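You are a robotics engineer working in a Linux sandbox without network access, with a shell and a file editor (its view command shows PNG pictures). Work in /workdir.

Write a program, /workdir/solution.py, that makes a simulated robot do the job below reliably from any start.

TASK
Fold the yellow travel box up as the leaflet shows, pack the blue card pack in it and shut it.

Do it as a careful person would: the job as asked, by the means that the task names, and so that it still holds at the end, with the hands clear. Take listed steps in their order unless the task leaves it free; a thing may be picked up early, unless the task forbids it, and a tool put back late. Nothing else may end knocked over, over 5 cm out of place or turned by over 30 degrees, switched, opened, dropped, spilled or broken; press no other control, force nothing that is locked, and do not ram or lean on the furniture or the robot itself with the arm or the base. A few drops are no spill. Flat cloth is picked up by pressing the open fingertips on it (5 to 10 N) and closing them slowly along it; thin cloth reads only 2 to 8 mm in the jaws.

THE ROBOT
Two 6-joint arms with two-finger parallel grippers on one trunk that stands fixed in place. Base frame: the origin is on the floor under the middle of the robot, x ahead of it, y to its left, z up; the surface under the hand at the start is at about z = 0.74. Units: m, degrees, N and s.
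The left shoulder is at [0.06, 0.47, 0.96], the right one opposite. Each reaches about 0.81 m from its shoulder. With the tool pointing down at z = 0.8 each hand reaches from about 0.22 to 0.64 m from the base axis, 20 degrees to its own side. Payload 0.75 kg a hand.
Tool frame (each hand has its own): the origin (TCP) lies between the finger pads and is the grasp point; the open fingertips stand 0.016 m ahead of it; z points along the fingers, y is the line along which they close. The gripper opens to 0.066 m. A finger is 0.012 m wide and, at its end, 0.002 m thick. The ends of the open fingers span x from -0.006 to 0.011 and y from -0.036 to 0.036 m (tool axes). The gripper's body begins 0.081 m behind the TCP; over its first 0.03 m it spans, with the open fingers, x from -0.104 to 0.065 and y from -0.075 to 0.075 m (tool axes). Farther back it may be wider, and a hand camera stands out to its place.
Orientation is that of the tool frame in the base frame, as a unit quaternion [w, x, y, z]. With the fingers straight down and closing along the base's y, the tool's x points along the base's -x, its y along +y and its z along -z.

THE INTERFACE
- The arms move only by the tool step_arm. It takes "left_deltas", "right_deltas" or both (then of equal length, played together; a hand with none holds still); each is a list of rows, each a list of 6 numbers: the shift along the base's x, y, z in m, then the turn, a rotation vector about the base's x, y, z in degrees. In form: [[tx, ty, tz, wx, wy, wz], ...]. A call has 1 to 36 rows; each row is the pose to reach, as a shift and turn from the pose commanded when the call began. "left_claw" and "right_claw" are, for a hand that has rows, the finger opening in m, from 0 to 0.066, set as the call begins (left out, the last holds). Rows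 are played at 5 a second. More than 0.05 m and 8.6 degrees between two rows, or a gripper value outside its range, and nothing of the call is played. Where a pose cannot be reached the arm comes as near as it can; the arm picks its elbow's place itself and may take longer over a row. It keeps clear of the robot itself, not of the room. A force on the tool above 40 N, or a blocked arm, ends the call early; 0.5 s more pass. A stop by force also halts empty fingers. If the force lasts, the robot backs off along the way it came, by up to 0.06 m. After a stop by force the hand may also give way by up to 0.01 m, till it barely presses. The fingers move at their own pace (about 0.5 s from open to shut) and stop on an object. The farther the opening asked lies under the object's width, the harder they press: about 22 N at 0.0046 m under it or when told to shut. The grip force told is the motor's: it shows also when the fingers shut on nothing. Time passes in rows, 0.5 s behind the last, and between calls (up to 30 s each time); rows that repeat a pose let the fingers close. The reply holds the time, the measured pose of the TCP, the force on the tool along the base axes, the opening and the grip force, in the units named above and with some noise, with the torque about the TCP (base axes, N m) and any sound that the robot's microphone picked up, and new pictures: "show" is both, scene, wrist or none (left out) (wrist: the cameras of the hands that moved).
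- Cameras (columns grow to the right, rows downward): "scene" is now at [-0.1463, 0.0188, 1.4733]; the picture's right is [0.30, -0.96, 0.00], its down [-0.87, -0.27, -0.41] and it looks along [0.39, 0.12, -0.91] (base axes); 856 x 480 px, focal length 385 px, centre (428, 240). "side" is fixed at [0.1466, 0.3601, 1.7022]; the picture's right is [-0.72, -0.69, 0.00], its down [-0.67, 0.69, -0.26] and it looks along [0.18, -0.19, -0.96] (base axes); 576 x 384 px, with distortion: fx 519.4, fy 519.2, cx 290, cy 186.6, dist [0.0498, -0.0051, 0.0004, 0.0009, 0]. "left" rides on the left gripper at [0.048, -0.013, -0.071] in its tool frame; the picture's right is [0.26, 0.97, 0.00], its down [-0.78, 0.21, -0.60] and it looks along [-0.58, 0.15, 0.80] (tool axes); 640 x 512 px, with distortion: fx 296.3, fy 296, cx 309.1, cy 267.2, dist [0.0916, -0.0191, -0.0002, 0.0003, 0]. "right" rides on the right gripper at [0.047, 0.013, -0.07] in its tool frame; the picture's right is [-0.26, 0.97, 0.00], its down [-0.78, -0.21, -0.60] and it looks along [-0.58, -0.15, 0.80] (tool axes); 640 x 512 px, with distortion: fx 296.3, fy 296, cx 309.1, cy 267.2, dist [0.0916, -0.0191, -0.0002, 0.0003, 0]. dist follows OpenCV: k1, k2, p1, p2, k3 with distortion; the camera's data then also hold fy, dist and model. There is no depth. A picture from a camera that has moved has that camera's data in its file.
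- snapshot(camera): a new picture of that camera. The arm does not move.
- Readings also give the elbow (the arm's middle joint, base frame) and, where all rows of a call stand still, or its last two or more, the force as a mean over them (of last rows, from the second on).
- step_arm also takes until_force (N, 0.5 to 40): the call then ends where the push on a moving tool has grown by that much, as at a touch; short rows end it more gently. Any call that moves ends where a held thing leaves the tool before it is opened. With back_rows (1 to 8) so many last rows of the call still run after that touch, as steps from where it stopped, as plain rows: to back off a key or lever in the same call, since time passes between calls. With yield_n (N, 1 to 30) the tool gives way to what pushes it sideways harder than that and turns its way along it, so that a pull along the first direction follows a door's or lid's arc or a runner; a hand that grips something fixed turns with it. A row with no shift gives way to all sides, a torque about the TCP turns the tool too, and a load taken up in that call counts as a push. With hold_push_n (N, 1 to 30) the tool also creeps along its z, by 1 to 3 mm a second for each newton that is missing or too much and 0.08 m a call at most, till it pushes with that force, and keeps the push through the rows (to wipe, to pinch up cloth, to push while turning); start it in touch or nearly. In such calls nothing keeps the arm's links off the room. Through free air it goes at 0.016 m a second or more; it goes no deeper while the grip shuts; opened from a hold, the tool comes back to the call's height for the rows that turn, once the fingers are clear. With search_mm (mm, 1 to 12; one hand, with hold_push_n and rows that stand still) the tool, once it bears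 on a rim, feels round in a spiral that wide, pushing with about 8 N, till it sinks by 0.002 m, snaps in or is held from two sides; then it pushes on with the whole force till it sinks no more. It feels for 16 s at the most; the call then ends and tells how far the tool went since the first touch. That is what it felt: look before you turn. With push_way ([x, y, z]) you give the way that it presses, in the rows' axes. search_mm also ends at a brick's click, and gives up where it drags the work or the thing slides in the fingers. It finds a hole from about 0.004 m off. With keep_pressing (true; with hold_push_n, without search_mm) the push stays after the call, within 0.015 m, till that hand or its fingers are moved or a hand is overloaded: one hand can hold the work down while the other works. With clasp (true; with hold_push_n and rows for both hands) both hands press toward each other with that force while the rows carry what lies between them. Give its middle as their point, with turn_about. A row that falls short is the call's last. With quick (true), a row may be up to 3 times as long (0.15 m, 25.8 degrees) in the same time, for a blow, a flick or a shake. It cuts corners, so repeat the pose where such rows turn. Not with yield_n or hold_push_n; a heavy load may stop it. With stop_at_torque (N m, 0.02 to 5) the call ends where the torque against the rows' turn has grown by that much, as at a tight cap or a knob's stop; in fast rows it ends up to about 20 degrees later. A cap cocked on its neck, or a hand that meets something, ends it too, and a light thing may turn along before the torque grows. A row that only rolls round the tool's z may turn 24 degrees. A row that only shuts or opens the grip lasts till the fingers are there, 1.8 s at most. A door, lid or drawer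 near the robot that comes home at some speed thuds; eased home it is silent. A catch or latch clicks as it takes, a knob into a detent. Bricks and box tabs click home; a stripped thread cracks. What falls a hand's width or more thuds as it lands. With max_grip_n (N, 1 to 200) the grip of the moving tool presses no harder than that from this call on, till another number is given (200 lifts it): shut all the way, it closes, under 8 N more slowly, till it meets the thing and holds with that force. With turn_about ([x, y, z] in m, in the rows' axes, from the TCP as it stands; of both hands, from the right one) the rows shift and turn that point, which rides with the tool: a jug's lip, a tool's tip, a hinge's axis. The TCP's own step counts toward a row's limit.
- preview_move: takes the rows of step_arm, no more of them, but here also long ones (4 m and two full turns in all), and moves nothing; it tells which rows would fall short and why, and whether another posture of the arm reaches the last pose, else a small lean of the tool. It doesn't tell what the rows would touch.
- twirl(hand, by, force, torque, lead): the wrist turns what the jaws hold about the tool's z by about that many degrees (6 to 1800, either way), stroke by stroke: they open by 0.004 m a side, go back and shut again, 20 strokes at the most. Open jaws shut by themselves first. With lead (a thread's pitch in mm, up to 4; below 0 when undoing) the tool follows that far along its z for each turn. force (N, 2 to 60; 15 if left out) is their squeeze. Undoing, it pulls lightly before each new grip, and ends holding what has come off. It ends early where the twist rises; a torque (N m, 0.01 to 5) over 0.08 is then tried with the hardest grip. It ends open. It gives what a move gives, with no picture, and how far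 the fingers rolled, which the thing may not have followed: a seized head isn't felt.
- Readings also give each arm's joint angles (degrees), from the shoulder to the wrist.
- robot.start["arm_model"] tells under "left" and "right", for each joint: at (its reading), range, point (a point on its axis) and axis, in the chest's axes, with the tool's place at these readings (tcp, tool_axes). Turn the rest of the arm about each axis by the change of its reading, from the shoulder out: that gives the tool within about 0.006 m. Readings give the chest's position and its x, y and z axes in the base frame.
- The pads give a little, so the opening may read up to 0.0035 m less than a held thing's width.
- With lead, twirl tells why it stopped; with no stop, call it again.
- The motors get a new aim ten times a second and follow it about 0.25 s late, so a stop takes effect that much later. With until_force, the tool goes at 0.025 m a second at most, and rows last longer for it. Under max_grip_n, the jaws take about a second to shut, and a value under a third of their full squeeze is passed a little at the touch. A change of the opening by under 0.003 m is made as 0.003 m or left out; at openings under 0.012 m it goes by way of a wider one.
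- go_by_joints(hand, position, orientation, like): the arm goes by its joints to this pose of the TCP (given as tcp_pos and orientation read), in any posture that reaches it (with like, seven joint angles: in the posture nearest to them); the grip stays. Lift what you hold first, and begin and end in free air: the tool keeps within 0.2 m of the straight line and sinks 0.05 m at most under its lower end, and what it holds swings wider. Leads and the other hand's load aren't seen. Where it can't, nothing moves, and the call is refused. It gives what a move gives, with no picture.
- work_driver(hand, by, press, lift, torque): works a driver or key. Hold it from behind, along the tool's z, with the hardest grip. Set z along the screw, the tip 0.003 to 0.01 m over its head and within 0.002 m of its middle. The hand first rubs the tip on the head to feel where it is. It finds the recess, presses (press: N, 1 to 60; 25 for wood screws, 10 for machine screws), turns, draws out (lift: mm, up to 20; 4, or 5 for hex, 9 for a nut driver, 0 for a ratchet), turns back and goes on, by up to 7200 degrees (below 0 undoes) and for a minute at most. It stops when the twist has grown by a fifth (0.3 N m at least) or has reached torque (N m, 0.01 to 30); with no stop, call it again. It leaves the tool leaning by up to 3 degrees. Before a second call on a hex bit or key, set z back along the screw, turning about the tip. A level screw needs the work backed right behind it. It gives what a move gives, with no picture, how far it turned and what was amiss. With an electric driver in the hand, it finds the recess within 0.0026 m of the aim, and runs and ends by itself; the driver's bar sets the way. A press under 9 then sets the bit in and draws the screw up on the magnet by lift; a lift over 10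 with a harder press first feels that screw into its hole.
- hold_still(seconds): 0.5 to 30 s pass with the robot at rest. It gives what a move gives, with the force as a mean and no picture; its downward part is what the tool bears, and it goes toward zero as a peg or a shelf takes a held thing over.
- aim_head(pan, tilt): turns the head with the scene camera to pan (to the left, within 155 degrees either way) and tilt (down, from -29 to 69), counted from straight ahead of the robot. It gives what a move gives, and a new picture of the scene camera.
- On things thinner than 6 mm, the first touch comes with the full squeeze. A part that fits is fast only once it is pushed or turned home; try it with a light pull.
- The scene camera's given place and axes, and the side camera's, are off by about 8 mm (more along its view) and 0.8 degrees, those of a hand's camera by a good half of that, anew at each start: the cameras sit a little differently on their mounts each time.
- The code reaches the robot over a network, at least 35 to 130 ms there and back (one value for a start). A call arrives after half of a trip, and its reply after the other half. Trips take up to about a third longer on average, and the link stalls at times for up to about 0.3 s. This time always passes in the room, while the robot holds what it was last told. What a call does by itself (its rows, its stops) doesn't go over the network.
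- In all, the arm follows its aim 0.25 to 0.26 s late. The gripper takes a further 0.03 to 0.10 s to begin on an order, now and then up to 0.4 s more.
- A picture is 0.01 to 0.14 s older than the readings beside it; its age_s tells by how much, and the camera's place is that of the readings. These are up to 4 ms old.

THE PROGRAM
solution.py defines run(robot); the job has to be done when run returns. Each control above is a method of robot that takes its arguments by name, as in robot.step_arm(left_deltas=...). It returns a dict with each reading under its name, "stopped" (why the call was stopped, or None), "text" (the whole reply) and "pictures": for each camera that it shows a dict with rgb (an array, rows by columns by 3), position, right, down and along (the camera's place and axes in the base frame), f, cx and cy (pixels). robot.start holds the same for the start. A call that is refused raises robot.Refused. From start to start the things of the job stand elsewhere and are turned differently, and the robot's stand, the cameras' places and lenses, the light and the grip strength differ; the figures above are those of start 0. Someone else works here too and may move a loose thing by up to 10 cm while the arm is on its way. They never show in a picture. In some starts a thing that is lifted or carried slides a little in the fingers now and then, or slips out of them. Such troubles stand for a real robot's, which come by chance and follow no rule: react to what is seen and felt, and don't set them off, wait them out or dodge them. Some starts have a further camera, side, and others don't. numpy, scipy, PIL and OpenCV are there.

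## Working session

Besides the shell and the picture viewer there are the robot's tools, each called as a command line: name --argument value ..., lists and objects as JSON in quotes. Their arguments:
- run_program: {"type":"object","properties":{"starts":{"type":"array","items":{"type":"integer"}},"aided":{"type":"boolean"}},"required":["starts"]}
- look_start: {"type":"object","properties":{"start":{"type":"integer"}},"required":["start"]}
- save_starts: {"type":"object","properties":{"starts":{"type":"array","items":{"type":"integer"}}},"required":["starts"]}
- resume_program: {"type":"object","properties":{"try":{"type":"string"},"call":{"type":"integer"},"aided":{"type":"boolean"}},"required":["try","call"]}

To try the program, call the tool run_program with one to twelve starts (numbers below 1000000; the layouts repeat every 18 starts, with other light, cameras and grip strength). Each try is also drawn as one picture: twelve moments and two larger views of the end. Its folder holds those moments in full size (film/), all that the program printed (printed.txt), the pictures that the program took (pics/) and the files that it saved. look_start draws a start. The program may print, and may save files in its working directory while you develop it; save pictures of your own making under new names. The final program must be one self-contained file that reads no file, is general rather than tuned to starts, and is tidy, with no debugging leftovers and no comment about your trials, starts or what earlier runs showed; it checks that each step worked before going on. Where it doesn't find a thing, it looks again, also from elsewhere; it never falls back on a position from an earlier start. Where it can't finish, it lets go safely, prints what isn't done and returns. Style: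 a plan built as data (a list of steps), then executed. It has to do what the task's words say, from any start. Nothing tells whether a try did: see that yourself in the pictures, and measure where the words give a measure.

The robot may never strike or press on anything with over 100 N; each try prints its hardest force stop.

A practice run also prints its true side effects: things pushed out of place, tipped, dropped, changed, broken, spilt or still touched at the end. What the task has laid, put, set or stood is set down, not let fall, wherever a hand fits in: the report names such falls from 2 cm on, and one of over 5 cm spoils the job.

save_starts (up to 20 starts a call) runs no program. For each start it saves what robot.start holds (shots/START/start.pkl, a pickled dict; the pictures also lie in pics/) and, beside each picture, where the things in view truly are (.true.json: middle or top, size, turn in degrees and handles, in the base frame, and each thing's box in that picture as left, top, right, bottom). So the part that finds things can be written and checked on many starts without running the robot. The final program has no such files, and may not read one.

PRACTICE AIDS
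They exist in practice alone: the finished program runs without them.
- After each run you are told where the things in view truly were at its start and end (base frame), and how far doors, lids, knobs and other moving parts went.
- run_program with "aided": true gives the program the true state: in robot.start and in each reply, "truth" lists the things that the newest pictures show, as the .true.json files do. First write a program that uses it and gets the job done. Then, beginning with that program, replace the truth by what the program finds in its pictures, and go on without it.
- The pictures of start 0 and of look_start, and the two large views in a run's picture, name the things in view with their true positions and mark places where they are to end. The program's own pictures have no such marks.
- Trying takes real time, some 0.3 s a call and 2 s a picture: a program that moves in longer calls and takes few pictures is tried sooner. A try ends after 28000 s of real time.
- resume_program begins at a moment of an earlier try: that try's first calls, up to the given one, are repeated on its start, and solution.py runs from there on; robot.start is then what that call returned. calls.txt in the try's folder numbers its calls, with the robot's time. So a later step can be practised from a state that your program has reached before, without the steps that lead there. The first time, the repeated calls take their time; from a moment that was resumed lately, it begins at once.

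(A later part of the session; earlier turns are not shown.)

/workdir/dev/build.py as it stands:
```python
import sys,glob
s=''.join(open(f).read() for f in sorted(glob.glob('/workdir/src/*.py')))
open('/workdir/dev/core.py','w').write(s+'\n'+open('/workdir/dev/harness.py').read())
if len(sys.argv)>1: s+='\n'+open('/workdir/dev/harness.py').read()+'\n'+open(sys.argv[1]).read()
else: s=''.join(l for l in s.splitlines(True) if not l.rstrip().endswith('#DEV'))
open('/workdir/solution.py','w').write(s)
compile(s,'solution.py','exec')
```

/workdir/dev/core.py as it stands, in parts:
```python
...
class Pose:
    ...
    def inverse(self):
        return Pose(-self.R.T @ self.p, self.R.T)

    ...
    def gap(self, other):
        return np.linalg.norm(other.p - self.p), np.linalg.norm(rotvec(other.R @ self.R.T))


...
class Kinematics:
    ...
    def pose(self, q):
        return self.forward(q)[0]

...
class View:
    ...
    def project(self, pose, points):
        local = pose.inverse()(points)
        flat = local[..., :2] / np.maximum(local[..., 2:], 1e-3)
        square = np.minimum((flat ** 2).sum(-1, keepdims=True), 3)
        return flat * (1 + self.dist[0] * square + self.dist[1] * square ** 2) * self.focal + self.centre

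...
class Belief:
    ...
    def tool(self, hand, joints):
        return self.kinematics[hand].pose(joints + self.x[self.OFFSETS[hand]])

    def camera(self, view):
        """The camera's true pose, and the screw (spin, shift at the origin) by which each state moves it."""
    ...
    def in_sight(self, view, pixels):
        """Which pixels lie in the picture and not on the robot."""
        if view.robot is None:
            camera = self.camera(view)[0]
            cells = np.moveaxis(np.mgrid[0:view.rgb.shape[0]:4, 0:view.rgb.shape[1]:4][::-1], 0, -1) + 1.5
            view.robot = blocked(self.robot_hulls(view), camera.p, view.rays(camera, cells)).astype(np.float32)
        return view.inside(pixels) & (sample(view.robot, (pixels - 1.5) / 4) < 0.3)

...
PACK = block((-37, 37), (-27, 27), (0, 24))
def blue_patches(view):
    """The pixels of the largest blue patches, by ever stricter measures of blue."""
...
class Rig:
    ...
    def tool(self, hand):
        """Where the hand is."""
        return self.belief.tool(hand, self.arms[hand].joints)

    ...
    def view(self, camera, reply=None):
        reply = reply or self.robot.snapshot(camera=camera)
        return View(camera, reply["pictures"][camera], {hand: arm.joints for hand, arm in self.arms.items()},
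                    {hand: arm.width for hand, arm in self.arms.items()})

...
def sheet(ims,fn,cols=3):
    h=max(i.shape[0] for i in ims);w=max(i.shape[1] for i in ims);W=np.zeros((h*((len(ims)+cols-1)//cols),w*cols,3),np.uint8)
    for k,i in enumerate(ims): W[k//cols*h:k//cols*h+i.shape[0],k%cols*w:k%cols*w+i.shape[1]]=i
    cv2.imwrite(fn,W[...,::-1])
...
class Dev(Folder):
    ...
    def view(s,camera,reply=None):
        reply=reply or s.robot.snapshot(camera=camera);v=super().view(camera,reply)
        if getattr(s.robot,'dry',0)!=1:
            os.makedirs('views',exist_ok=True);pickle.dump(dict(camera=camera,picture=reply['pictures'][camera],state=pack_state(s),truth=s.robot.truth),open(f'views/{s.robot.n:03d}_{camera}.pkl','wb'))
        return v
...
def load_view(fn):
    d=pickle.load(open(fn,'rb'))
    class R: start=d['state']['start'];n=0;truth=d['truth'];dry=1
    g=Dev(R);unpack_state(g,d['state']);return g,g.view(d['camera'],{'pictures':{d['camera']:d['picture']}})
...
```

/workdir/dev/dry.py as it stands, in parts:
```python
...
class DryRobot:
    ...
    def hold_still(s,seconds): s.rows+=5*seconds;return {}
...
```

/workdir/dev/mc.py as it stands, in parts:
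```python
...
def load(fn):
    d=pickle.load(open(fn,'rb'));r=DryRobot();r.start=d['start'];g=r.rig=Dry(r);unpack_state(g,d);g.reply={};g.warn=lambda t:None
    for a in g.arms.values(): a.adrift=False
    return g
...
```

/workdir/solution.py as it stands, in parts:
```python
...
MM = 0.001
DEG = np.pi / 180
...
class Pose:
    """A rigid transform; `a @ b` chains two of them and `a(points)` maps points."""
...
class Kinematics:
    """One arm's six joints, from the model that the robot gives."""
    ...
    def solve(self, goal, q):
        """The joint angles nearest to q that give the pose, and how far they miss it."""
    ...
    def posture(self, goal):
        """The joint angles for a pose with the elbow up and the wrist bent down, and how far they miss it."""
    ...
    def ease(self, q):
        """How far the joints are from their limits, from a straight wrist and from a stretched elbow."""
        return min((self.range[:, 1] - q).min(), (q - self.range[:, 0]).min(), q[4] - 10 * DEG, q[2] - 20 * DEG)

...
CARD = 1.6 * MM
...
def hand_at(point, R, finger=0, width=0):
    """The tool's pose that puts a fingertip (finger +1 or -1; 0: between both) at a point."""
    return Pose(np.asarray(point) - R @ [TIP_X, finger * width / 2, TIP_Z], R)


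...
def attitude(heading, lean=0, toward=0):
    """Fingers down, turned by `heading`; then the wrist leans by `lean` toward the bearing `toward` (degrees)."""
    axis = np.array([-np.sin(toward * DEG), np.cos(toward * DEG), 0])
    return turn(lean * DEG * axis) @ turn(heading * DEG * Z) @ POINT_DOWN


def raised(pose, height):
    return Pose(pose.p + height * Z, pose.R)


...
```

View /tmp/a.png

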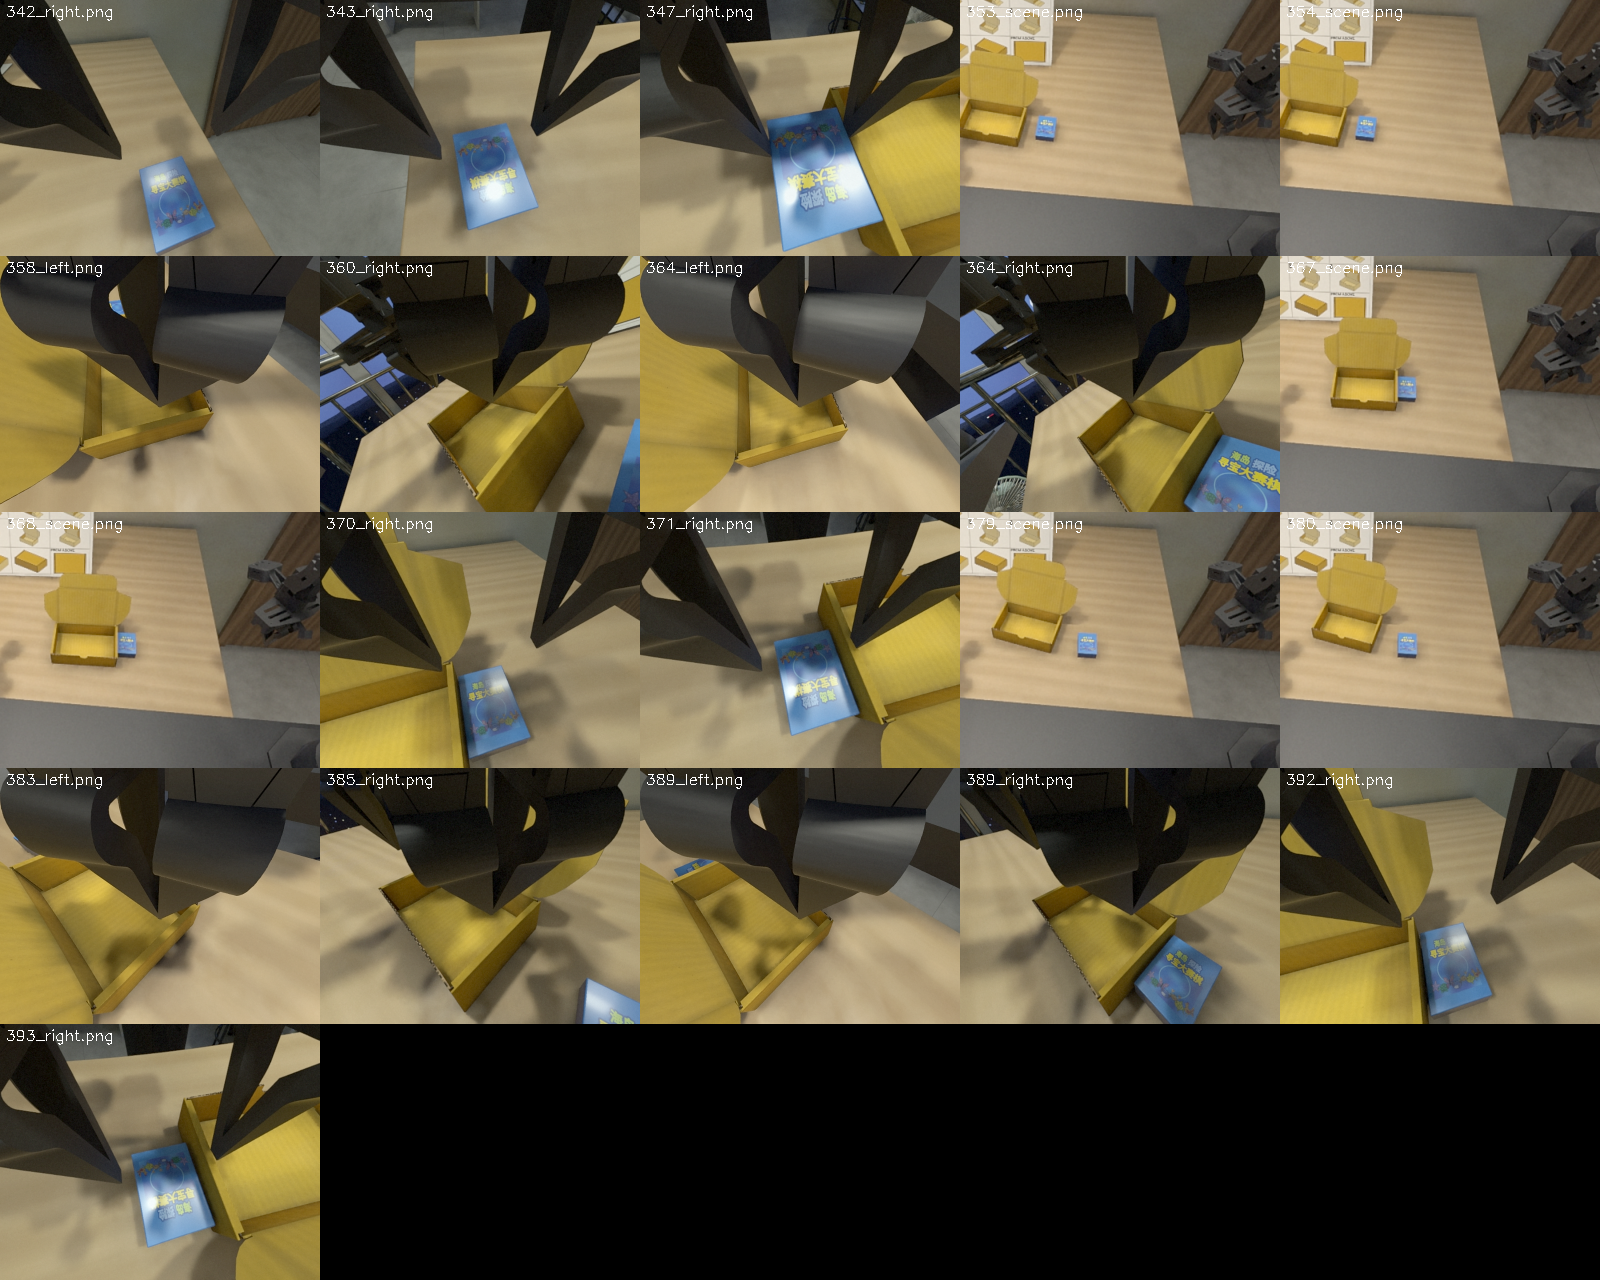

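```bash
cd /workdir && cat > /tmp/t.py <<'EOF'
import sys;sys.path.insert(0,'/workdir');import pickle,glob,json
from solution import *
np.set_printoptions(precision=1,suppress=True,linewidth=150)
st=pickle.load(open('shots/2/start.pkl','rb'));k=Kinematics(st,'right');print(k.range.T/DEG)
frame=Pose([.4,.03,.741]);pack=Pose([.43,-.29,.74]);goal=Pose([-2*MM,0,CARD/2]);beside=Pose([0,-.15,0])
for heading,lean in product((0,180),(8,13,18,21)):
    grip=hand_at(np.array([-12,0,6])*MM,attitude(heading,lean,180))
    way=[pack@grip,frame@raised(beside@grip,.015),frame@raised(beside@grip,.062),frame@raised(goal@grip,.062),frame@goal@grip]
    q,m=k.posture(way[0]);out=[]
    for p in way:
        q,m=k.solve(p,q);out.append('%.0f/%.0f'%(k.ease(q)/DEG,m*1e3))
        if lean==8: print('   ',q/DEG)
    print(heading,lean,out)
EOF
python3 /tmp/t.py; python3 - <<'EOF'
import glob,json,numpy as np
for d in sorted(glob.glob('/workdir/runs/10[34]_*')+glob.glob('/workdir/runs/099*')):
    out=[]
    for f in sorted(glob.glob(d+'/pics/*right.json')):
        j=json.load(open(f));p=j['position']
        if p[1]<-.2 and p[0]>.33 and int(f.split('/')[-1][:3])>200: out.append(np.round(j['along'],2).tolist())
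    print(d[-12:],out[:3])
EOF
```

```text
[[-175. -104.    2. -175. -105. -175.]
 [ 175.   70.  178.  175.  126.  175.]]
    [ 28.5  28.  114.2  -7.4  31.1  34.6]
    [49.3 37.  91.7 -8.3 46.4 54.7]
    [49.3 31.8 90.6 -7.6 52.7 53.6]
    [59.1 58.1 40.3 -7.  77.6 60.3]
    [59.1 63.  42.8 -7.3 70.3 61.2]
0 8 ['21/0', '33/0', '38/0', '12/0', '7/0']
0 13 ['15/0', '32/0', '38/0', '15/0', '10/0']
0 18 ['10/0', '28/0', '34/0', '17/0', '12/0']
0 21 ['7/0', '27/0', '32/0', '18/0', '12/0']
    [  29.1   27.4  115.8   -7.8   30.1 -144.5]
    [  50.    36.4   93.2   -8.6   45.6 -124.3]
    [  50.    31.1   92.    -7.8   51.9 -125.5]
    [  59.7   56.8   43.1   -7.2   76.1 -118.9]
    [  59.7   61.8   45.4   -7.5   68.9 -117.9]
180 8 ['20/0', '34/0', '39/0', '13/0', '8/0']
180 13 ['14/0', '31/0', '38/0', '16/0', '11/0']
180 18 ['9/0', '28/0', '34/0', '18/0', '12/0']
180 21 ['6/0', '26/0', '32/0', '19/0', '13/0']
/099_start56 [[0.72, -0.14, -0.68], [-0.45, 0.03, -0.89], [0.09, 0.98, -0.2]]
/099_start58 [[0.71, -0.16, -0.69], [-0.44, 0.11, -0.89], [0.02, 0.97, -0.23]]
/099_start60 [[0.65, -0.18, -0.74], [-0.52, -0.01, -0.85], [0.09, 0.98, -0.15]]
/099_start61 [[0.42, 0.84, -0.35], [0.56, 0.77, -0.32], [0.22, 0.97, 0.1]]
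/099_start66 [[0.7, -0.13, -0.7], [-0.37, 0.15, -0.92], [0.08, 0.98, -0.17]]
/099_start68 [[0.24, 0.94, 0.22], [0.26, 0.95, 0.2], [0.61, -0.18, -0.77]]
103_start216 [[0.3, 0.89, -0.34], [0.69, -0.15, -0.71], [0.67, 0.16, -0.73]]
103_start217 [[0.67, -0.15, -0.73], [-0.48, 0.1, -0.87], [0.02, 0.98, -0.18]]
103_start219 [[0.28, 0.95, 0.14], [0.31, 0.95, 0.1], [0.69, -0.15, -0.71]]
103_start220 [[0.71, -0.15, -0.69], [-0.36, 0.11, -0.93], [0.03, 0.97, -0.23]]
103_start221 [[0.36, 0.88, -0.31], [0.66, -0.16, -0.73], [-0.51, 0.01, -0.86]]
103_start222 [[0.66, -0.18, -0.73], [-0.52, -0.0, -0.85], [0.07, 0.99, -0.15]]
103_start224 [[0.71, -0.14, -0.69], [-0.38, 0.26, -0.89], [0.09, 0.98, -0.19]]
103_start225 [[0.67, -0.19, -0.72], [-0.38, 0.27, -0.89], [0.06, 0.98, -0.21]]
103_start227 [[0.65, -0.17, -0.74], [0.7, 0.21, -0.68], [0.08, 0.99, -0.12]]
103_start229 [[0.7, -0.13, -0.71], [-0.46, 0.07, -0.88], [0.07, 0.98, -0.16]]
104_start308 [[0.73, -0.13, -0.68], [-0.43, 0.11, -0.9]]
104_start313 [[0.43, 0.83, -0.35], [0.72, -0.13, -0.68], [-0.37, 0.06, -0.93]]
104_start316 [[0.65, -0.19, -0.74], [-0.5, 0.1, -0.86], [0.06, 0.98, -0.16]]
104_start318 [[0.4, 0.85, -0.33], [0.7, -0.13, -0.7], [-0.45, 0.13, -0.88]]
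```

```bash
cd /workdir && cat > solution.py <<'EOF'
def run(robot):
    print(robot.start["text"][:1500])
    print({k:v for k,v in robot.start.items() if 'reach' in k or 'joint' in k})
EOF
```

```text
(no output)
```

resume_program --try "104_start308" --call 303

```text
start 308: the program ran to its end; ended at 905 s after 0 calls; force stops 0; side effects: travel box right side is still touched; travel cards is still touched; picture: runs/105_start308/film.png
truly, at the start (base frame, m): yellow travel box middle [0.379, 0.239, 0.741], turned -58.0 degrees; blue card pack middle [0.422, -0.052, 0.752], turned -74.0 degrees; yellow travel box inside top [0.382, 0.241, 0.742], turned -58.0 degrees; yellow travel box left back ear middle [0.385, 0.376, 0.741], turned to 0.0 degrees (shut 90.0, open 0.0); yellow travel box left inner wall middle [0.291, 0.38, 0.741], turned to 0.0 degrees (shut 90.0, open 0.0); yellow travel box left wall top middle [0.304, 0.358, 0.741], turned to 0.0 degrees (shut 90.0, open 0.0); yellow travel box left outer wall middle [0.318, 0.336, 0.741], turned to -0.0 degrees (shut 90.0, open 0.0); yellow travel box left lid wing middle [0.462, 0.409, 0.741], turned to 0.0 degrees (shut 90.0, open 0.0); yellow travel box left front ear middle [0.253, 0.293, 0.741], turned to -0.0 degrees (shut 90.0, open 0.0); yellow travel box back wall middle [0.446, 0.281, 0.741], turned to -0.0 degrees (shut 90.0, open 0.0); yellow travel box lid middle [0.513, 0.323, 0.741], turned to -0.0 degrees (shut 90.0, open 0.0); yellow travel box front wall middle [0.312, 0.197, 0.741], turned to 0.0 degrees (shut 90.0, open 0.0); yellow travel box tuck flap middle [0.577, 0.362, 0.741], turned to -0.0 degrees (shut 90.0, open 0.0); yellow travel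 box right front ear middle [0.372, 0.102, 0.741], turned to -0.0 degrees (shut 90.0, open 0.0); yellow travel box right back ear middle [0.504, 0.185, 0.741], turned to 0.0 degrees (shut 90.0, open 0.0); yellow travel box right lid wing middle [0.568, 0.24, 0.741], turned to 0.0 degrees (shut 90.0, open 0.0)
truly, at the end (base frame, m): yellow travel box middle [0.418, 0.176, 0.741], turned -93.0 degrees; blue card pack middle [0.413, 0.057, 0.777], turned -93.0 degrees; yellow travel box inside top [0.422, 0.175, 0.742], turned -93.0 degrees; yellow travel box right wall top middle [0.414, 0.088, 0.788], turned to 87.5 degrees (shut 90.0, open 0.0); yellow travel box right front ear middle [0.382, 0.089, 0.763], turned to 90.5 degrees (shut 90.0, open 0.0); yellow travel box right outer wall middle [0.413, 0.085, 0.765], turned to 90.5 degrees (shut 90.0, open 0.0); yellow travel box right inner wall middle [0.414, 0.09, 0.765], turned to 91.6 degrees (shut 90.0, open 0.0); yellow travel box right back ear middle [0.446, 0.086, 0.763], turned to 90.4 degrees (shut 90.0, open 0.0); yellow travel box right lid wing middle [0.491, 0.072, 0.841], turned to 0.1 degrees (shut 90.0, open 0.0); yellow travel box front wall middle [0.362, 0.178, 0.764], turned to 89.2 degrees (shut 90.0, open 0.0); yellow travel box back wall middle [0.474, 0.173, 0.765], turned to 89.5 degrees (shut 90.0, open 0.0); yellow travel box lid middle [0.495, 0.172, 0.839], turned to -22.0 degrees (shut 90.0, open 0.0); yellow travel box tuck flap middle [0.524, 0.17, 0.908], turned to 0.0 degrees (shut 90.0, open 0.0); yellow travel box left wall top middle [0.422, 0.264, 0.788], turned to 88.5 degrees (shut 90.0, open 0.0); yellow travel box left inner wall middle [0.422, 0.262, 0.765], turned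 to 92.0 degrees (shut 90.0, open 0.0); yellow travel box left front ear middle [0.39, 0.266, 0.763], turned to 89.5 degrees (shut 90.0, open 0.0)
truly, parts that move: yellow travel box left back ear turns from 90 (shut) to 0 (open) degrees: 0 at the start, -22.1 to 153 on the way, 89.5 at the end; yellow travel box left inner wall turns from 90 (shut) to 0 (open) degrees: 0 at the start, -0.1 to 104.7 on the way, 92 at the end; yellow travel box left wall top turns from 90 (shut) to 0 (open) degrees: 0 at the start, -0.2 to 101.6 on the way, 88.5 at the end; yellow travel box left outer wall turns from 90 (shut) to 0 (open) degrees: -0 at the start, -0.1 to 90.5 on the way, 89.5 at the end; yellow travel box left lid wing turns from 90 (shut) to 0 (open) degrees: 0 at the start, 0 to 51.4 on the way, 15.3 at the end; yellow travel box left front ear turns from 90 (shut) to 0 (open) degrees: -0 at the start, -25.2 to 153.9 on the way, 89.5 at the end; yellow travel box back wall turns from 90 (shut) to 0 (open) degrees: -0 at the start, -0.1 to 96.3 on the way, 89.5 at the end; yellow travel box lid turns from 90 (shut) to 0 (open) degrees: -0 at the start, -43.6 to 19.8 on the way, -22 at the end
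t: 905.1
left_tcp_pos: [0.2936, 0.3682, 0.9588]
left_orientation: [-0.017, 0.256, 0.966, 0.002]
left_contact_force: [1.1, -0.9, -0.1]
left_moment: [-0.03, -0.02, 0.03]
left_grip_width: 0.03
left_gripper_force: 0.1
left_joint angles: [23.5, -14.8, 0.0, 125.7, 0.0, 71.1, -6.3]
left_elbow: [0.042, 0.478, 1.265]
right_tcp_pos: [0.3869, 0.0667, 0.8041]
right_orientation: [-0.034, 0.993, -0.02, 0.107]
right_contact_force: [-1.1, -0.9, 21.3]
right_moment: [0.25, 0.18, 0.05]
right_grip_width: 0.0533
right_gripper_force: 22.8
right_joint angles: [61.6, 65.6, 0.0, 30.4, -9.5, 75.1, -114.6]
right_elbow: [0.202, -0.208, 1.0299]
right joints allow a turn about the tool's z of: [290.0, -60.0]
chest position: [-0.0005, -0.0003, 0.9599]
chest axes: [[1.0, 0.0, 0.0004], [0.0, 1.0, 0.0002], [-0.0004, -0.0002, 1.0]]
head pan, tilt: [5.0, 54.9]
{'left_joint angles': [23.5, -14.8, 0.0, 125.7, 0.0, 71.1, -6.3], 'right_joint angles': [61.6, 65.6, 0.0, 30.4, -9.5, 75.1, -114.6], "right joints allow a turn about the tool's z of": [290.0, -60.0]}
```

```bash
cd /workdir && cat > solution.py <<'EOF'
import numpy as np
def show(r):
    T={t['name']:t for t in r['truth']}
    p=T.get('blue card pack');b=T.get('yellow travel box')
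    print(r['t'],np.round(r['right_tcp_pos'],3),r['right_grip_width'],np.round(r['right_contact_force']),p and (p['centre'],p['yaw'],p.get('tilt')),b and b['centre'],r.get('stopped'))
def run(robot):
    show(robot.start)
    show(robot.step_arm(right_deltas=[[0]*6],show='both'))
    for k in range(3):
        show(robot.step_arm(right_deltas=[[0,.02*i,0,0,0,0] for i in (1,2,3)],show='both'))
    for k in range(3):
        show(robot.step_arm(right_deltas=[[0,0,.02,0,0,0]],show='both'))
    for k in range(2):
        show(robot.step_arm(right_deltas=[[0,.02*i,0,0,0,0] for i in (1,2,3)],show='both'))
    for k in range(3):
        robot.hold_still(seconds=3);show(robot.step_arm(right_deltas=[[0]*6],show='both'))
EOF
```

```text
(no output)
```

resume_program --try "104_start308" --call 302 --aided true

```text
start 308: the program ran to its end; ended at 923 s after 15 calls; force stops 0; side effects: none; picture: runs/106_start308/film.png
truly, at the start (base frame, m): yellow travel box middle [0.379, 0.239, 0.741], turned -58.0 degrees; blue card pack middle [0.422, -0.052, 0.752], turned -74.0 degrees; yellow travel box inside top [0.382, 0.241, 0.742], turned -58.0 degrees; yellow travel box left back ear middle [0.385, 0.376, 0.741], turned to 0.0 degrees (shut 90.0, open 0.0); yellow travel box left inner wall middle [0.291, 0.38, 0.741], turned to 0.0 degrees (shut 90.0, open 0.0); yellow travel box left wall top middle [0.304, 0.358, 0.741], turned to 0.0 degrees (shut 90.0, open 0.0); yellow travel box left outer wall middle [0.318, 0.336, 0.741], turned to -0.0 degrees (shut 90.0, open 0.0); yellow travel box left lid wing middle [0.462, 0.409, 0.741], turned to 0.0 degrees (shut 90.0, open 0.0); yellow travel box left front ear middle [0.253,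 0.293, 0.741], turned to -0.0 degrees (shut 90.0, open 0.0); yellow travel box back wall middle [0.446, 0.281, 0.741], turned to -0.0 degrees (shut 90.0, open 0.0); yellow travel box lid middle [0.513, 0.323, 0.741], turned to -0.0 degrees (shut 90.0, open 0.0); yellow travel box front wall middle [0.312, 0.197, 0.741], turned to 0.0 degrees (shut 90.0, open 0.0); yellow travel box tuck flap middle [0.577, 0.362, 0.741], turned to -0.0 degrees (shut 90.0, open 0.0); yellow travel box right front ear middle [0.372, 0.102, 0.741], turned to -0.0 degrees (shut 90.0, open 0.0); yellow travel box right back ear middle [0.504, 0.185, 0.741], turned to 0.0 degrees (shut 90.0, open 0.0); yellow travel box right lid wing middle [0.568, 0.24, 0.741], turned to 0.0 degrees (shut 90.0, open 0.0)
truly, at the end (base frame, m): yellow travel box middle [0.408, 0.05, 0.741], turned -91.0 degrees; blue card pack middle [0.433, -0.118, 0.752], turned -83.0 degrees; yellow travel box inside top [0.412, 0.05, 0.742], turned -91.0 degrees; yellow travel box right wall top middle [0.406, -0.038, 0.788], turned to 87.5 degrees (shut 90.0, open 0.0); yellow travel box right inner wall middle [0.406, -0.036, 0.765], turned to 91.7 degrees (shut 90.0, open 0.0); yellow travel box right outer wall middle [0.406, -0.041, 0.765], turned to 89.4 degrees (shut 90.0, open 0.0); yellow travel box right back ear middle [0.438, -0.039, 0.763], turned to 89.5 degrees (shut 90.0, open 0.0); yellow travel box lid middle [0.486, 0.048, 0.839], turned to -22.0 degrees (shut 90.0, open 0.0); yellow travel box right front ear middle [0.374, -0.038, 0.763], turned to 89.5 degrees (shut 90.0, open 0.0); yellow travel box back wall middle [0.465, 0.049, 0.765], turned to 89.5 degrees (shut 90.0, open 0.0); yellow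 travel box right lid wing middle [0.484, -0.051, 0.841], turned to 0.1 degrees (shut 90.0, open 0.0); yellow travel box front wall middle [0.352, 0.052, 0.764], turned to 89.0 degrees (shut 90.0, open 0.0); yellow travel box tuck flap middle [0.515, 0.047, 0.908], turned to 0.0 degrees (shut 90.0, open 0.0); yellow travel box left wall top middle [0.411, 0.139, 0.788], turned to 88.5 degrees (shut 90.0, open 0.0); yellow travel box left inner wall middle [0.41, 0.137, 0.765], turned to 92.0 degrees (shut 90.0, open 0.0); yellow travel box left back ear middle [0.443, 0.138, 0.763], turned to 89.5 degrees (shut 90.0, open 0.0)
truly, parts that move: yellow travel box left back ear turns from 90 (shut) to 0 (open) degrees: 0 at the start, -22.1 to 153 on the way, 89.5 at the end; yellow travel box left inner wall turns from 90 (shut) to 0 (open) degrees: 0 at the start, -0.1 to 104.7 on the way, 92 at the end; yellow travel box left wall top turns from 90 (shut) to 0 (open) degrees: 0 at the start, -0.2 to 101.6 on the way, 88.5 at the end; yellow travel box left outer wall turns from 90 (shut) to 0 (open) degrees: -0 at the start, -0.1 to 90.5 on the way, 89.5 at the end; yellow travel box left lid wing turns from 90 (shut) to 0 (open) degrees: 0 at the start, 0 to 51.4 on the way, 15.3 at the end; yellow travel box left front ear turns from 90 (shut) to 0 (open) degrees: -0 at the start, -25.2 to 153.9 on the way, 89.5 at the end; yellow travel box back wall turns from 90 (shut) to 0 (open) degrees: -0 at the start, -0.1 to 96.3 on the way, 89.5 at the end; yellow travel box lid turns from 90 (shut) to 0 (open) degrees: -0 at the start, -43.6 to 19.8 on the way, -22 at the end
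900.0 [ 0.41  -0.277  0.774] 0.0533 [ 1.  1. -2.] ([0.431, -0.283, 0.765], -85.0, 0) [0.408, 0.05, 0.741] None
900.8 [ 0.411 -0.277  0.776] 0.0533 [ 2.  2. -2.] ([0.432, -0.283, 0.766], -85.0, 0) [0.408, 0.05, 0.741] None
902.1 [ 0.411 -0.219  0.782] 0.0533 [-3. -2.  1.] ([0.432, -0.226, 0.773], -85.0, 0) [0.408, 0.05, 0.741] None
903.3 [ 0.412 -0.158  0.78 ] 0.0533 [-3. -3.  0.] ([0.434, -0.165, 0.771], -85.0, 1) [0.408, 0.05, 0.741] None
905.0 [ 0.413 -0.1    0.78 ] 0.0529 [-3. -4.  1.] ([0.435, -0.108, 0.752], -86.0, 0) [0.408, 0.05, 0.741] None
906.0 [ 0.411 -0.102  0.786] 0.0 [ 0. -1. -2.] ([0.433, -0.118, 0.752], -83.0, 0) [0.408, 0.05, 0.741] stopped in row 1 (right hand): the held thing left the tool; the commanded pose is now the measured one
906.9 [ 0.408 -0.106  0.796] 0.0 [ 1.  0. -1.] ([0.433, -0.118, 0.752], -83.0, 0) [0.408, 0.05, 0.741] None
907.7 [ 0.408 -0.106  0.816] 0.0 [-0.  0. -2.] ([0.433, -0.118, 0.752], -83.0, 0) [0.408, 0.05, 0.741] None
908.9 [ 0.412 -0.046  0.828] 0.0 [-3. -4.  2.] ([0.433, -0.118, 0.752], -83.0, 0) [0.408, 0.05, 0.741] None
910.1 [0.413 0.013 0.825] 0.0 [-5. -5.  0.] ([0.433, -0.118, 0.752], -83.0, 0) [0.408, 0.05, 0.741] None
914.5 [0.413 0.014 0.825] 0.0 [-3. -5.  1.] ([0.433, -0.118, 0.752], -83.0, 0) [0.408, 0.05, 0.741] None
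918.9 [0.413 0.014 0.825] 0.0 [-3. -4.  0.] ([0.433, -0.118, 0.752], -83.0, 0) [0.408, 0.05, 0.741] None
923.3 [0.413 0.014 0.825] 0.0 [-1. -3.  1.] ([0.433, -0.118, 0.752], -83.0, 0) [0.408, 0.05, 0.741] None
```

```bash
cd /workdir && cat > solution.py <<'EOF'
import numpy as np
def show(r,tag=''):
    T={t['name']:t for t in r['truth']}
    p=T.get('blue card pack');b=T.get('yellow travel box')
    print(tag,r['t'],np.round(r['right_tcp_pos'],3),r['right_grip_width'],r['right_gripper_force'],p and (np.round((np.array(p['centre'])-r['right_tcp_pos'])*1e3),p['yaw'],p.get('tilt')),r.get('stopped'),r.get('heard'))
    return r
def run(robot):
    show(robot.step_arm(right_deltas=[[0,0,.03,0,0,0]],show='wrist'))
    for n in range(4):
      for k in range(4):
        r=show(robot.step_arm(right_deltas=[[0,.0175*i*(-1)**n,0,0,0,0] for i in (1,2)],show='wrist'))
        if r['right_grip_width']<.02: return
EOF
```

```text
(no output)
```

resume_program --try "104_start308" --call 302 --aided true

```text
start 308: the program ran to its end; ended at 917 s after 17 calls; force stops 0; side effects: travel cards is still touched; picture: runs/107_start308/film.png
truly, at the start (base frame, m): yellow travel box middle [0.379, 0.239, 0.741], turned -58.0 degrees; blue card pack middle [0.422, -0.052, 0.752], turned -74.0 degrees; yellow travel box inside top [0.382, 0.241, 0.742], turned -58.0 degrees; yellow travel box left back ear middle [0.385, 0.376, 0.741], turned to 0.0 degrees (shut 90.0, open 0.0); yellow travel box left inner wall middle [0.291, 0.38, 0.741], turned to 0.0 degrees (shut 90.0, open 0.0); yellow travel box left wall top middle [0.304, 0.358, 0.741], turned to 0.0 degrees (shut 90.0, open 0.0); yellow travel box left outer wall middle [0.318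, 0.336, 0.741], turned to -0.0 degrees (shut 90.0, open 0.0); yellow travel box left lid wing middle [0.462, 0.409, 0.741], turned to 0.0 degrees (shut 90.0, open 0.0); yellow travel box left front ear middle [0.253, 0.293, 0.741], turned to -0.0 degrees (shut 90.0, open 0.0); yellow travel box back wall middle [0.446, 0.281, 0.741], turned to -0.0 degrees (shut 90.0, open 0.0); yellow travel box lid middle [0.513, 0.323, 0.741], turned to -0.0 degrees (shut 90.0, open 0.0); yellow travel box front wall middle [0.312, 0.197, 0.741], turned to 0.0 degrees (shut 90.0, open 0.0); yellow travel box tuck flap middle [0.577, 0.362, 0.741], turned to -0.0 degrees (shut 90.0, open 0.0); yellow travel box right front ear middle [0.372, 0.102, 0.741], turned to -0.0 degrees (shut 90.0, open 0.0); yellow travel box right back ear middle [0.504, 0.185, 0.741], turned to 0.0 degrees (shut 90.0, open 0.0); yellow travel box right lid wing middle [0.568, 0.24, 0.741], turned to 0.0 degrees (shut 90.0, open 0.0)
truly, at the end (base frame, m): yellow travel box middle [0.408, 0.05, 0.741], turned -91.0 degrees; blue card pack middle [0.427, -0.278, 0.772], turned -86.0 degrees; yellow travel box inside top [0.412, 0.05, 0.742], turned -91.0 degrees; yellow travel box right lid wing middle [0.484, -0.051, 0.841], turned to 0.1 degrees (shut 90.0, open 0.0); yellow travel box right wall top middle [0.406, -0.038, 0.788], turned to 87.5 degrees (shut 90.0, open 0.0); yellow travel box right inner wall middle [0.406, -0.036, 0.765], turned to 91.7 degrees (shut 90.0, open 0.0); yellow travel box left wall top middle [0.411, 0.139, 0.788], turned to 88.5 degrees (shut 90.0, open 0.0); yellow travel box left lid wing middle [0.485, 0.147, 0.843], turned to 15.3 degrees (shut 90.0, open 0.0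); yellow travel box left inner wall middle [0.41, 0.137, 0.765], turned to 92.0 degrees (shut 90.0, open 0.0); yellow travel box back wall middle [0.465, 0.049, 0.765], turned to 89.5 degrees (shut 90.0, open 0.0); yellow travel box lid middle [0.486, 0.048, 0.839], turned to -22.0 degrees (shut 90.0, open 0.0); yellow travel box front wall middle [0.352, 0.052, 0.764], turned to 89.0 degrees (shut 90.0, open 0.0); yellow travel box tuck flap middle [0.515, 0.047, 0.908], turned to 0.0 degrees (shut 90.0, open 0.0)
truly, parts that move: yellow travel box left back ear turns from 90 (shut) to 0 (open) degrees: 0 at the start, 0 to 0 on the way, 0 at the end; yellow travel box left inner wall turns from 90 (shut) to 0 (open) degrees: 0 at the start, 0 to 92 on the way, 92 at the end; yellow travel box left wall top turns from 90 (shut) to 0 (open) degrees: 0 at the start, 0 to 88.5 on the way, 88.5 at the end; yellow travel box left outer wall turns from 90 (shut) to 0 (open) degrees: -0 at the start, -0 to -0 on the way, -0 at the end; yellow travel box left lid wing turns from 90 (shut) to 0 (open) degrees: 0 at the start, 0 to 15.3 on the way, 15.3 at the end; yellow travel box left front ear turns from 90 (shut) to 0 (open) degrees: -0 at the start, -0 to -0 on the way, -0 at the end; yellow travel box back wall turns from 90 (shut) to 0 (open) degrees: -0 at the start, -0 to 89.5 on the way, 89.5 at the end; yellow travel box lid turns from 90 (shut) to 0 (open) degrees: -0 at the start, -22 to -0 on the way, -22 at the end
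 900.8 [ 0.409 -0.278  0.803] 0.0533 22.7 (array([20., -6., -9.]), -85.0, 0) None None
 901.9 [ 0.411 -0.243  0.811] 0.0533 23.2 (array([21., -6., -9.]), -85.0, 0) None None
 902.9 [ 0.411 -0.208  0.81 ] 0.0533 23.4 (array([21., -7., -9.]), -85.0, 0) None None
 903.9 [ 0.412 -0.174  0.81 ] 0.0533 22.7 (array([21., -7., -9.]), -85.0, 0) None None
 904.9 [ 0.412 -0.138  0.809] 0.0548 0.0 (array([ 15.,  -7., -37.]), -85.0, 38) None None
 905.9 [ 0.411 -0.166  0.807] 0.0529 22.6 (array([ 16.,  -8., -37.]), -85.0, 32) None None
 906.9 [ 0.412 -0.203  0.807] 0.0529 22.9 (array([ 16.,  -7., -37.]), -85.0, 32) None None
 907.9 [ 0.412 -0.239  0.807] 0.0529 23.3 (array([ 15.,  -7., -36.]), -86.0, 32) None None
 908.9 [ 0.412 -0.274  0.808] 0.0529 23.2 (array([ 14.,  -5., -36.]), -86.0, 32) None None
 909.9 [ 0.408 -0.244  0.813] 0.0529 22.3 (array([ 16.,  -6., -37.]), -86.0, 32) None None
 910.9 [ 0.41  -0.209  0.812] 0.0529 22.4 (array([ 15.,  -6., -36.]), -86.0, 32) None None
 911.9 [ 0.41  -0.174  0.811] 0.0529 23.4 (array([ 16.,  -7., -36.]), -86.0, 32) None None
 912.9 [ 0.412 -0.138  0.81 ] 0.0529 23.2 (array([ 16.,  -8., -37.]), -85.0, 32) None None
 913.9 [ 0.412 -0.167  0.805] 0.0529 22.9 (array([ 17.,  -8., -36.]), -85.0, 30) None None
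 914.9 [ 0.412 -0.202  0.806] 0.0529 22.6 (array([ 16.,  -7., -36.]), -85.0, 30) None None
 915.9 [ 0.412 -0.237  0.808] 0.0529 23.2 (array([ 16.,  -7., -36.]), -86.0, 30) None None
 916.9 [ 0.412 -0.273  0.808] 0.0529 22.9 (array([ 15.,  -5., -36.]), -86.0, 30) None None
```

```bash
cd /workdir && cp final_v1.py solution.py; cat dev/full.py; sed -n 140,175p dev/harness.py; ls runs/103_start217 | tr '\n' ' '; ls runs/107_start308/pics | tr '\n' ' '
```

```text
import sys
def inject(g,kind,dx,dy,dyaw=0):
    global PACK_SPOT
    b=g.belief
    if kind=='box':
        old=b.frame();yaw=b.heading()*DEG;Dev.frame_at=lambda s,spot:Pose(old.p+[dx,dy,0],turn(dyaw*DEG*Z)@old.R)
        with suppress(Failed): g.drag_box(None)
        del Dev.frame_at;g.withdraw();b.place(*old.p[:2],yaw,2*MM,1*DEG)
    else:
        old,spot=g.pack,PACK_SPOT;PACK_SPOT=old.p[:2]+[dx,dy];g.let_go();g.park('left');g.clear_pack();g.withdraw();g.pack,PACK_SPOT=old,spot
    g.robot.snapshot(camera='scene');print('INJECTED',kind,g.errors(),g.robot.truth.get('blue card pack',{}).get('centre'))
def run(robot):
    g=begin(robot,FROM);dry=getattr(robot,'dry',0)==1
    if not FROM and not dry: sys.stdout=open('log.txt','w',buffering=1)
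    first=int(re.search(r'ck_(\d+)',FROM).group(1)) if FROM else 0
    if FROM and int(FROM[:3])<=76 and first>10: first+=-1+(first>20)+(first>25)
    if FROM and int(FROM[:3])<=95: first-=(first>20)+(first>26)
    try:
        for k,step in list(enumerate(PLAN))[first:STOP]:
            if k in INJECT and not dry: inject(g,*INJECT[k])
            g.ck('%02d'%k);n=g.robot.n;g.trace=k in TRACE
            if dry and g.verbose: print('#',k,step.name)
            if k in TRACE: step.tries=1
            try: achieve(g,step)
            finally:
                if not dry and g.robot.n>n: print(f'#{k} c{n} {step.name[:24]} x{g.attempt+1}:',g.errors())
        g.ck('%02d'%(k+1));g.trace=False
        if STOP is None: g.withdraw()
    except Failed as e: print('GAVE UP',e);print('GAVE UP',e,file=sys.__stdout__)
    if not dry: g.robot.snapshot(camera='scene');print('END',ang(g))
        return v
    def ck(s,name):
        if getattr(s.robot,'dry',0)==1: return
        pickle.dump(pack_state(s),open(f'ck_{name}.pkl','wb'));
    def choose(s,hand,*a,**k):
        r=super().choose(hand,*a,**k)
        if s.verbose:
            t=''
            if isinstance(r,Pose):
                z=-r.R[:,2];t='tip %s lean %.0f to %.0f cube %.0f'%((r([TIP_X,0,TIP_Z])*1e3).round(),np.arccos(min(1,z[2]))/DEG,np.arctan2(z[1],z[0])/DEG,np.arctan2(r.R[1,0],r.R[0,0])/DEG)
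            if isinstance(r,tuple) and isinstance(r[0],np.ndarray):
                z=-r[1][:,2];t='lean %.0f to %.0f cube %.0f %s'%(np.arccos(min(1,z[2]))/DEG,np.arctan2(z[1],z[0])/DEG,np.arctan2(r[1][1,0],r[1][0,0])/DEG,r[0])
            elif isinstance(r,tuple) and isinstance(r[0],Pose) and isinstance(r[1],list): t='along %s x %s'%(r[0].R[:,2],r[0].R[:,0])
            elif isinstance(r,tuple) and isinstance(r[0],Pose):
                r0=r[0];z=-r0.R[:,2];t='tip %s lean %.0f to %.0f cube %.0f %s'%((r0([TIP_X,0,TIP_Z])*1e3).round(),np.arccos(min(1,z[2]))/DEG,np.arctan2(z[1],z[0])/DEG,np.arctan2(r0.R[1,0],r0.R[0,0])/DEG,'stays'*r[1])
            elif isinstance(r,tuple) and isinstance(r[0],tuple): t=r[0]
            elif isinstance(r,tuple): t=[x for x in r if isinstance(x,(int,float))]
            print('  chose',hand,'clear %.0f cost %.1f ease %.0f'%(s.chosen[0]*1e3,s.chosen[1]*1e3,s.chosen[2]),t)
        return r
    def truths(s):
        "true angles into the belief"
        for n in CREASES:
            t=s.robot.truth.get(TRUE.get(n,n))
            if t: s.belief.expect(n,t['now'],1.5)
    def note(s,tag,cam=None):
        if getattr(s.robot,'dry',0)==1: return
        h=cam if cam in HANDS else other(s.holder) if s.holder else s.active;v=s.view(cam or h);a=s.arms[h];f=s.belief.frame().R.T@a.force
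        T=s.robot.truth;now={n:round(t['now']) for n,t in T.items() if 'now' in t};old=TRACED.copy();TRACED.update(now);b=T.get('yellow travel box')
        print(f'[{len(SHOTS)}] {tag} {h[0]}: tip',lowtip(s,h).round(),'f',f.round(),'w%.0f'%(a.width*1e3),('| hold %s %s'%(lowtip(s,s.holder).round(),(s.belief.frame().R.T@s.arms[s.holder].force).round()) if s.holder and s.holder!=h else ''),'box %.0f %.0f %.0f t%s'%(b['centre'][0]*1e3,b['centre'][1]*1e3,b['yaw']+90,b['tilt']) if b else '',' '.join('%s=%d'%(''.join(w[0] for w in n.split()) if ' ' in n else n,v) for n,v in sorted(now.items()) if old.get(n,0)!=v))
        im=(255*(v.rgb/255.)**.7).astype(np.uint8)
        if v.camera=='scene':
            c=v.project(v.stated,s.belief.frame()([0.02,0,.06])).astype(int);x0=np.clip(c[0]-100,0,im.shape[1]-200);y0=np.clip(c[1]-80,0,im.shape[0]-160);im=cv2.resize(im[y0:y0+160,x0:x0+200],(400,320),interpolation=cv2.INTER_CUBIC)
        else: im=cv2.resize(im[::-1,::-1],(400,320),interpolation=cv2.INTER_AREA)
        im=im.copy();cv2.putText(im,f'{len(SHOTS)} {tag}',(5,16),0,.55,(255,255,255),1);SHOTS.append(im);sheet(SHOTS,'sheet.png',4)
TRUE={'tuck':'tuck flap'}
def begin(robot,path=None):
calls.txt ck_00.pkl ck_01.pkl ck_02.pkl ck_03.pkl ck_04.pkl ck_05.pkl ck_06.pkl ck_07.pkl ck_08.pkl ck_09.pkl ck_10.pkl ck_11.pkl ck_12.pkl ck_13.pkl ck_14.pkl ck_15.pkl ck_16.pkl ck_17.pkl ck_18.pkl ck_19.pkl ck_20.pkl ck_21.pkl ck_22.pkl ck_23.pkl ck_24.pkl ck_25.pkl ck_26.pkl ck_27.pkl ck_28.pkl ck_29.pkl ck_30.pkl ck_31.pkl ck_32.pkl ck_33.pkl ck_34.pkl ck_35.pkl film film.png log.txt pics printed.txt solution.py views 351_right.json 351_right.png 352_right.json 352_right.png 353_right.json 353_right.png 354_right.json 354_right.png 355_right.json 355_right.png 356_right.json 356_right.png 357_right.json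 357_right.png 358_right.json 358_right.png 359_right.json 359_right.png 360_right.json 360_right.png 361_right.json 361_right.png 362_right.json 362_right.png 363_right.json 363_right.png 364_right.json 364_right.png 365_right.json 365_right.png 366_right.json 366_right.png 367_right.json 367_right.png 
```

```bash
cd /workdir && python3 dev/build.py dev/_go.py && cat > /tmp/t.py <<'EOF'
import sys;sys.path.insert(0,'/workdir/dev')
from core import *
def overlap(belief,view,pose,dbg=None):
    pixels=np.moveaxis(np.mgrid[0:view.rgb.shape[0]:4,0:view.rgb.shape[1]:4][::-1],0,-1)
    def filled(points):
        return cv2.fillConvexPoly(np.zeros(pixels.shape[:2],np.uint8),cv2.convexHull(np.int32(points/4+.5)),1)>0
    seen=belief.in_sight(view,pixels)
    due=filled(view.project(belief.camera(view)[0],pose(PACK)))&seen
    shapes=[filled(patch)&seen for patch in blue_patches(view)]
    sc=[(s&due).sum()/(s|due).sum() for s in shapes]
    if dbg is not None:
        im=view.rgb[::4,::4].copy();s=shapes[int(np.argmax(sc))];im[s&~due]=(255,0,0);im[due&~s]=(0,255,0);dbg.append(cv2.resize(im[::-1,::-1],None,fx=1.5,fy=1.5))
    return max(sc,default=0)
ims=[]
for d in sorted(glob.glob('runs/09[5-9]*')+glob.glob('runs/10[0-3]*')):
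    for fn in sorted(glob.glob(d+'/views/*right.pkl')):
        if not 200<int(os.path.basename(fn)[:3]): continue
        st=pickle.load(open(fn,'rb'))['state']
        if not st['own'].get('carrying'): continue
        g,v=load_view(fn);tool=g.tool('right')
        best=None
        for h,l in product((0,180),(8,13,18,21)):
            grip=hand_at(np.array([-12,0,6])*MM,attitude(h,l,180));e=(g.belief.frame()@grip).gap(tool)[1]
            if best is None or e<best[0]: best=(e,grip,h,l)
        p=tool@best[1].inverse();t=g.robot.truth.get('blue card pack')
        print(d[5:],best[2:],'%.2f'%overlap(g.belief,v,p,ims),[round(overlap(g.belief,v,raised(p,dz*MM)),2) for dz in (5,10,15)],((p([0,0,.012])-t['centre'])*1e3).round(),t['tilt'])
sheet(ims,'/tmp/a.png',6)
EOF
python3 /tmp/t.py; cp final_v1.py solution.py
```

```text
099_start56 (180, 8) 0.97 [np.float64(0.9), np.float64(0.81), np.float64(0.71)] [-2. -3.  2.] 1
099_start58 (180, 8) 0.97 [np.float64(0.92), np.float64(0.82), np.float64(0.74)] [1. 2. 0.] 2
099_start60 (180, 8) 0.96 [np.float64(0.92), np.float64(0.83), np.float64(0.73)] [ 4.  2. -1.] 1
099_start61 (180, 8) 0.90 [np.float64(0.91), np.float64(0.85), np.float64(0.8)] [-8.  3. -2.] 0
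099_start66 (180, 13) 0.96 [np.float64(0.96), np.float64(0.88), np.float64(0.79)] [ 1. -3. -1.] 1
099_start68 (0, 13) 0.77 [np.float64(0.74), np.float64(0.71), np.float64(0.71)] [5. 5. 3.] 1
102_start57 (180, 8) 0.97 [np.float64(0.9), np.float64(0.82), np.float64(0.74)] [-3. -1. -0.] 0
103_start216 (0, 8) 0.82 [np.float64(0.8), np.float64(0.77), np.float64(0.73)] [ 5.  3. -1.] 1
103_start217 (180, 8) 0.95 [np.float64(0.95), np.float64(0.86), np.float64(0.76)] [ 3.  5. -1.] 1
103_start219 (180, 8) 0.97 [np.float64(0.91), np.float64(0.83), np.float64(0.75)] [ 0. -2.  1.] 0
103_start220 (180, 13) 0.97 [np.float64(0.92), np.float64(0.85), np.float64(0.77)] [3. 3. 1.] 0
103_start221 (180, 8) 0.92 [np.float64(0.88), np.float64(0.82), np.float64(0.75)] [ 4. -2. -1.] 1
103_start222 (180, 8) 0.97 [np.float64(0.93), np.float64(0.85), np.float64(0.76)] [ 3.  2. -0.] 0
103_start224 (180, 8) 0.96 [np.float64(0.92), np.float64(0.84), np.float64(0.76)] [-0. -4. -2.] 0
103_start225 (180, 8) 0.97 [np.float64(0.93), np.float64(0.85), np.float64(0.77)] [ 3.  6. -1.] 1
103_start227 (0, 13) 0.68 [np.float64(0.69), np.float64(0.67), np.float64(0.67)] [ 0.  3. -2.] 1
103_start229 (180, 8) 0.97 [np.float64(0.92), np.float64(0.83), np.float64(0.76)] [ 5. -4.  1.] 1
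```

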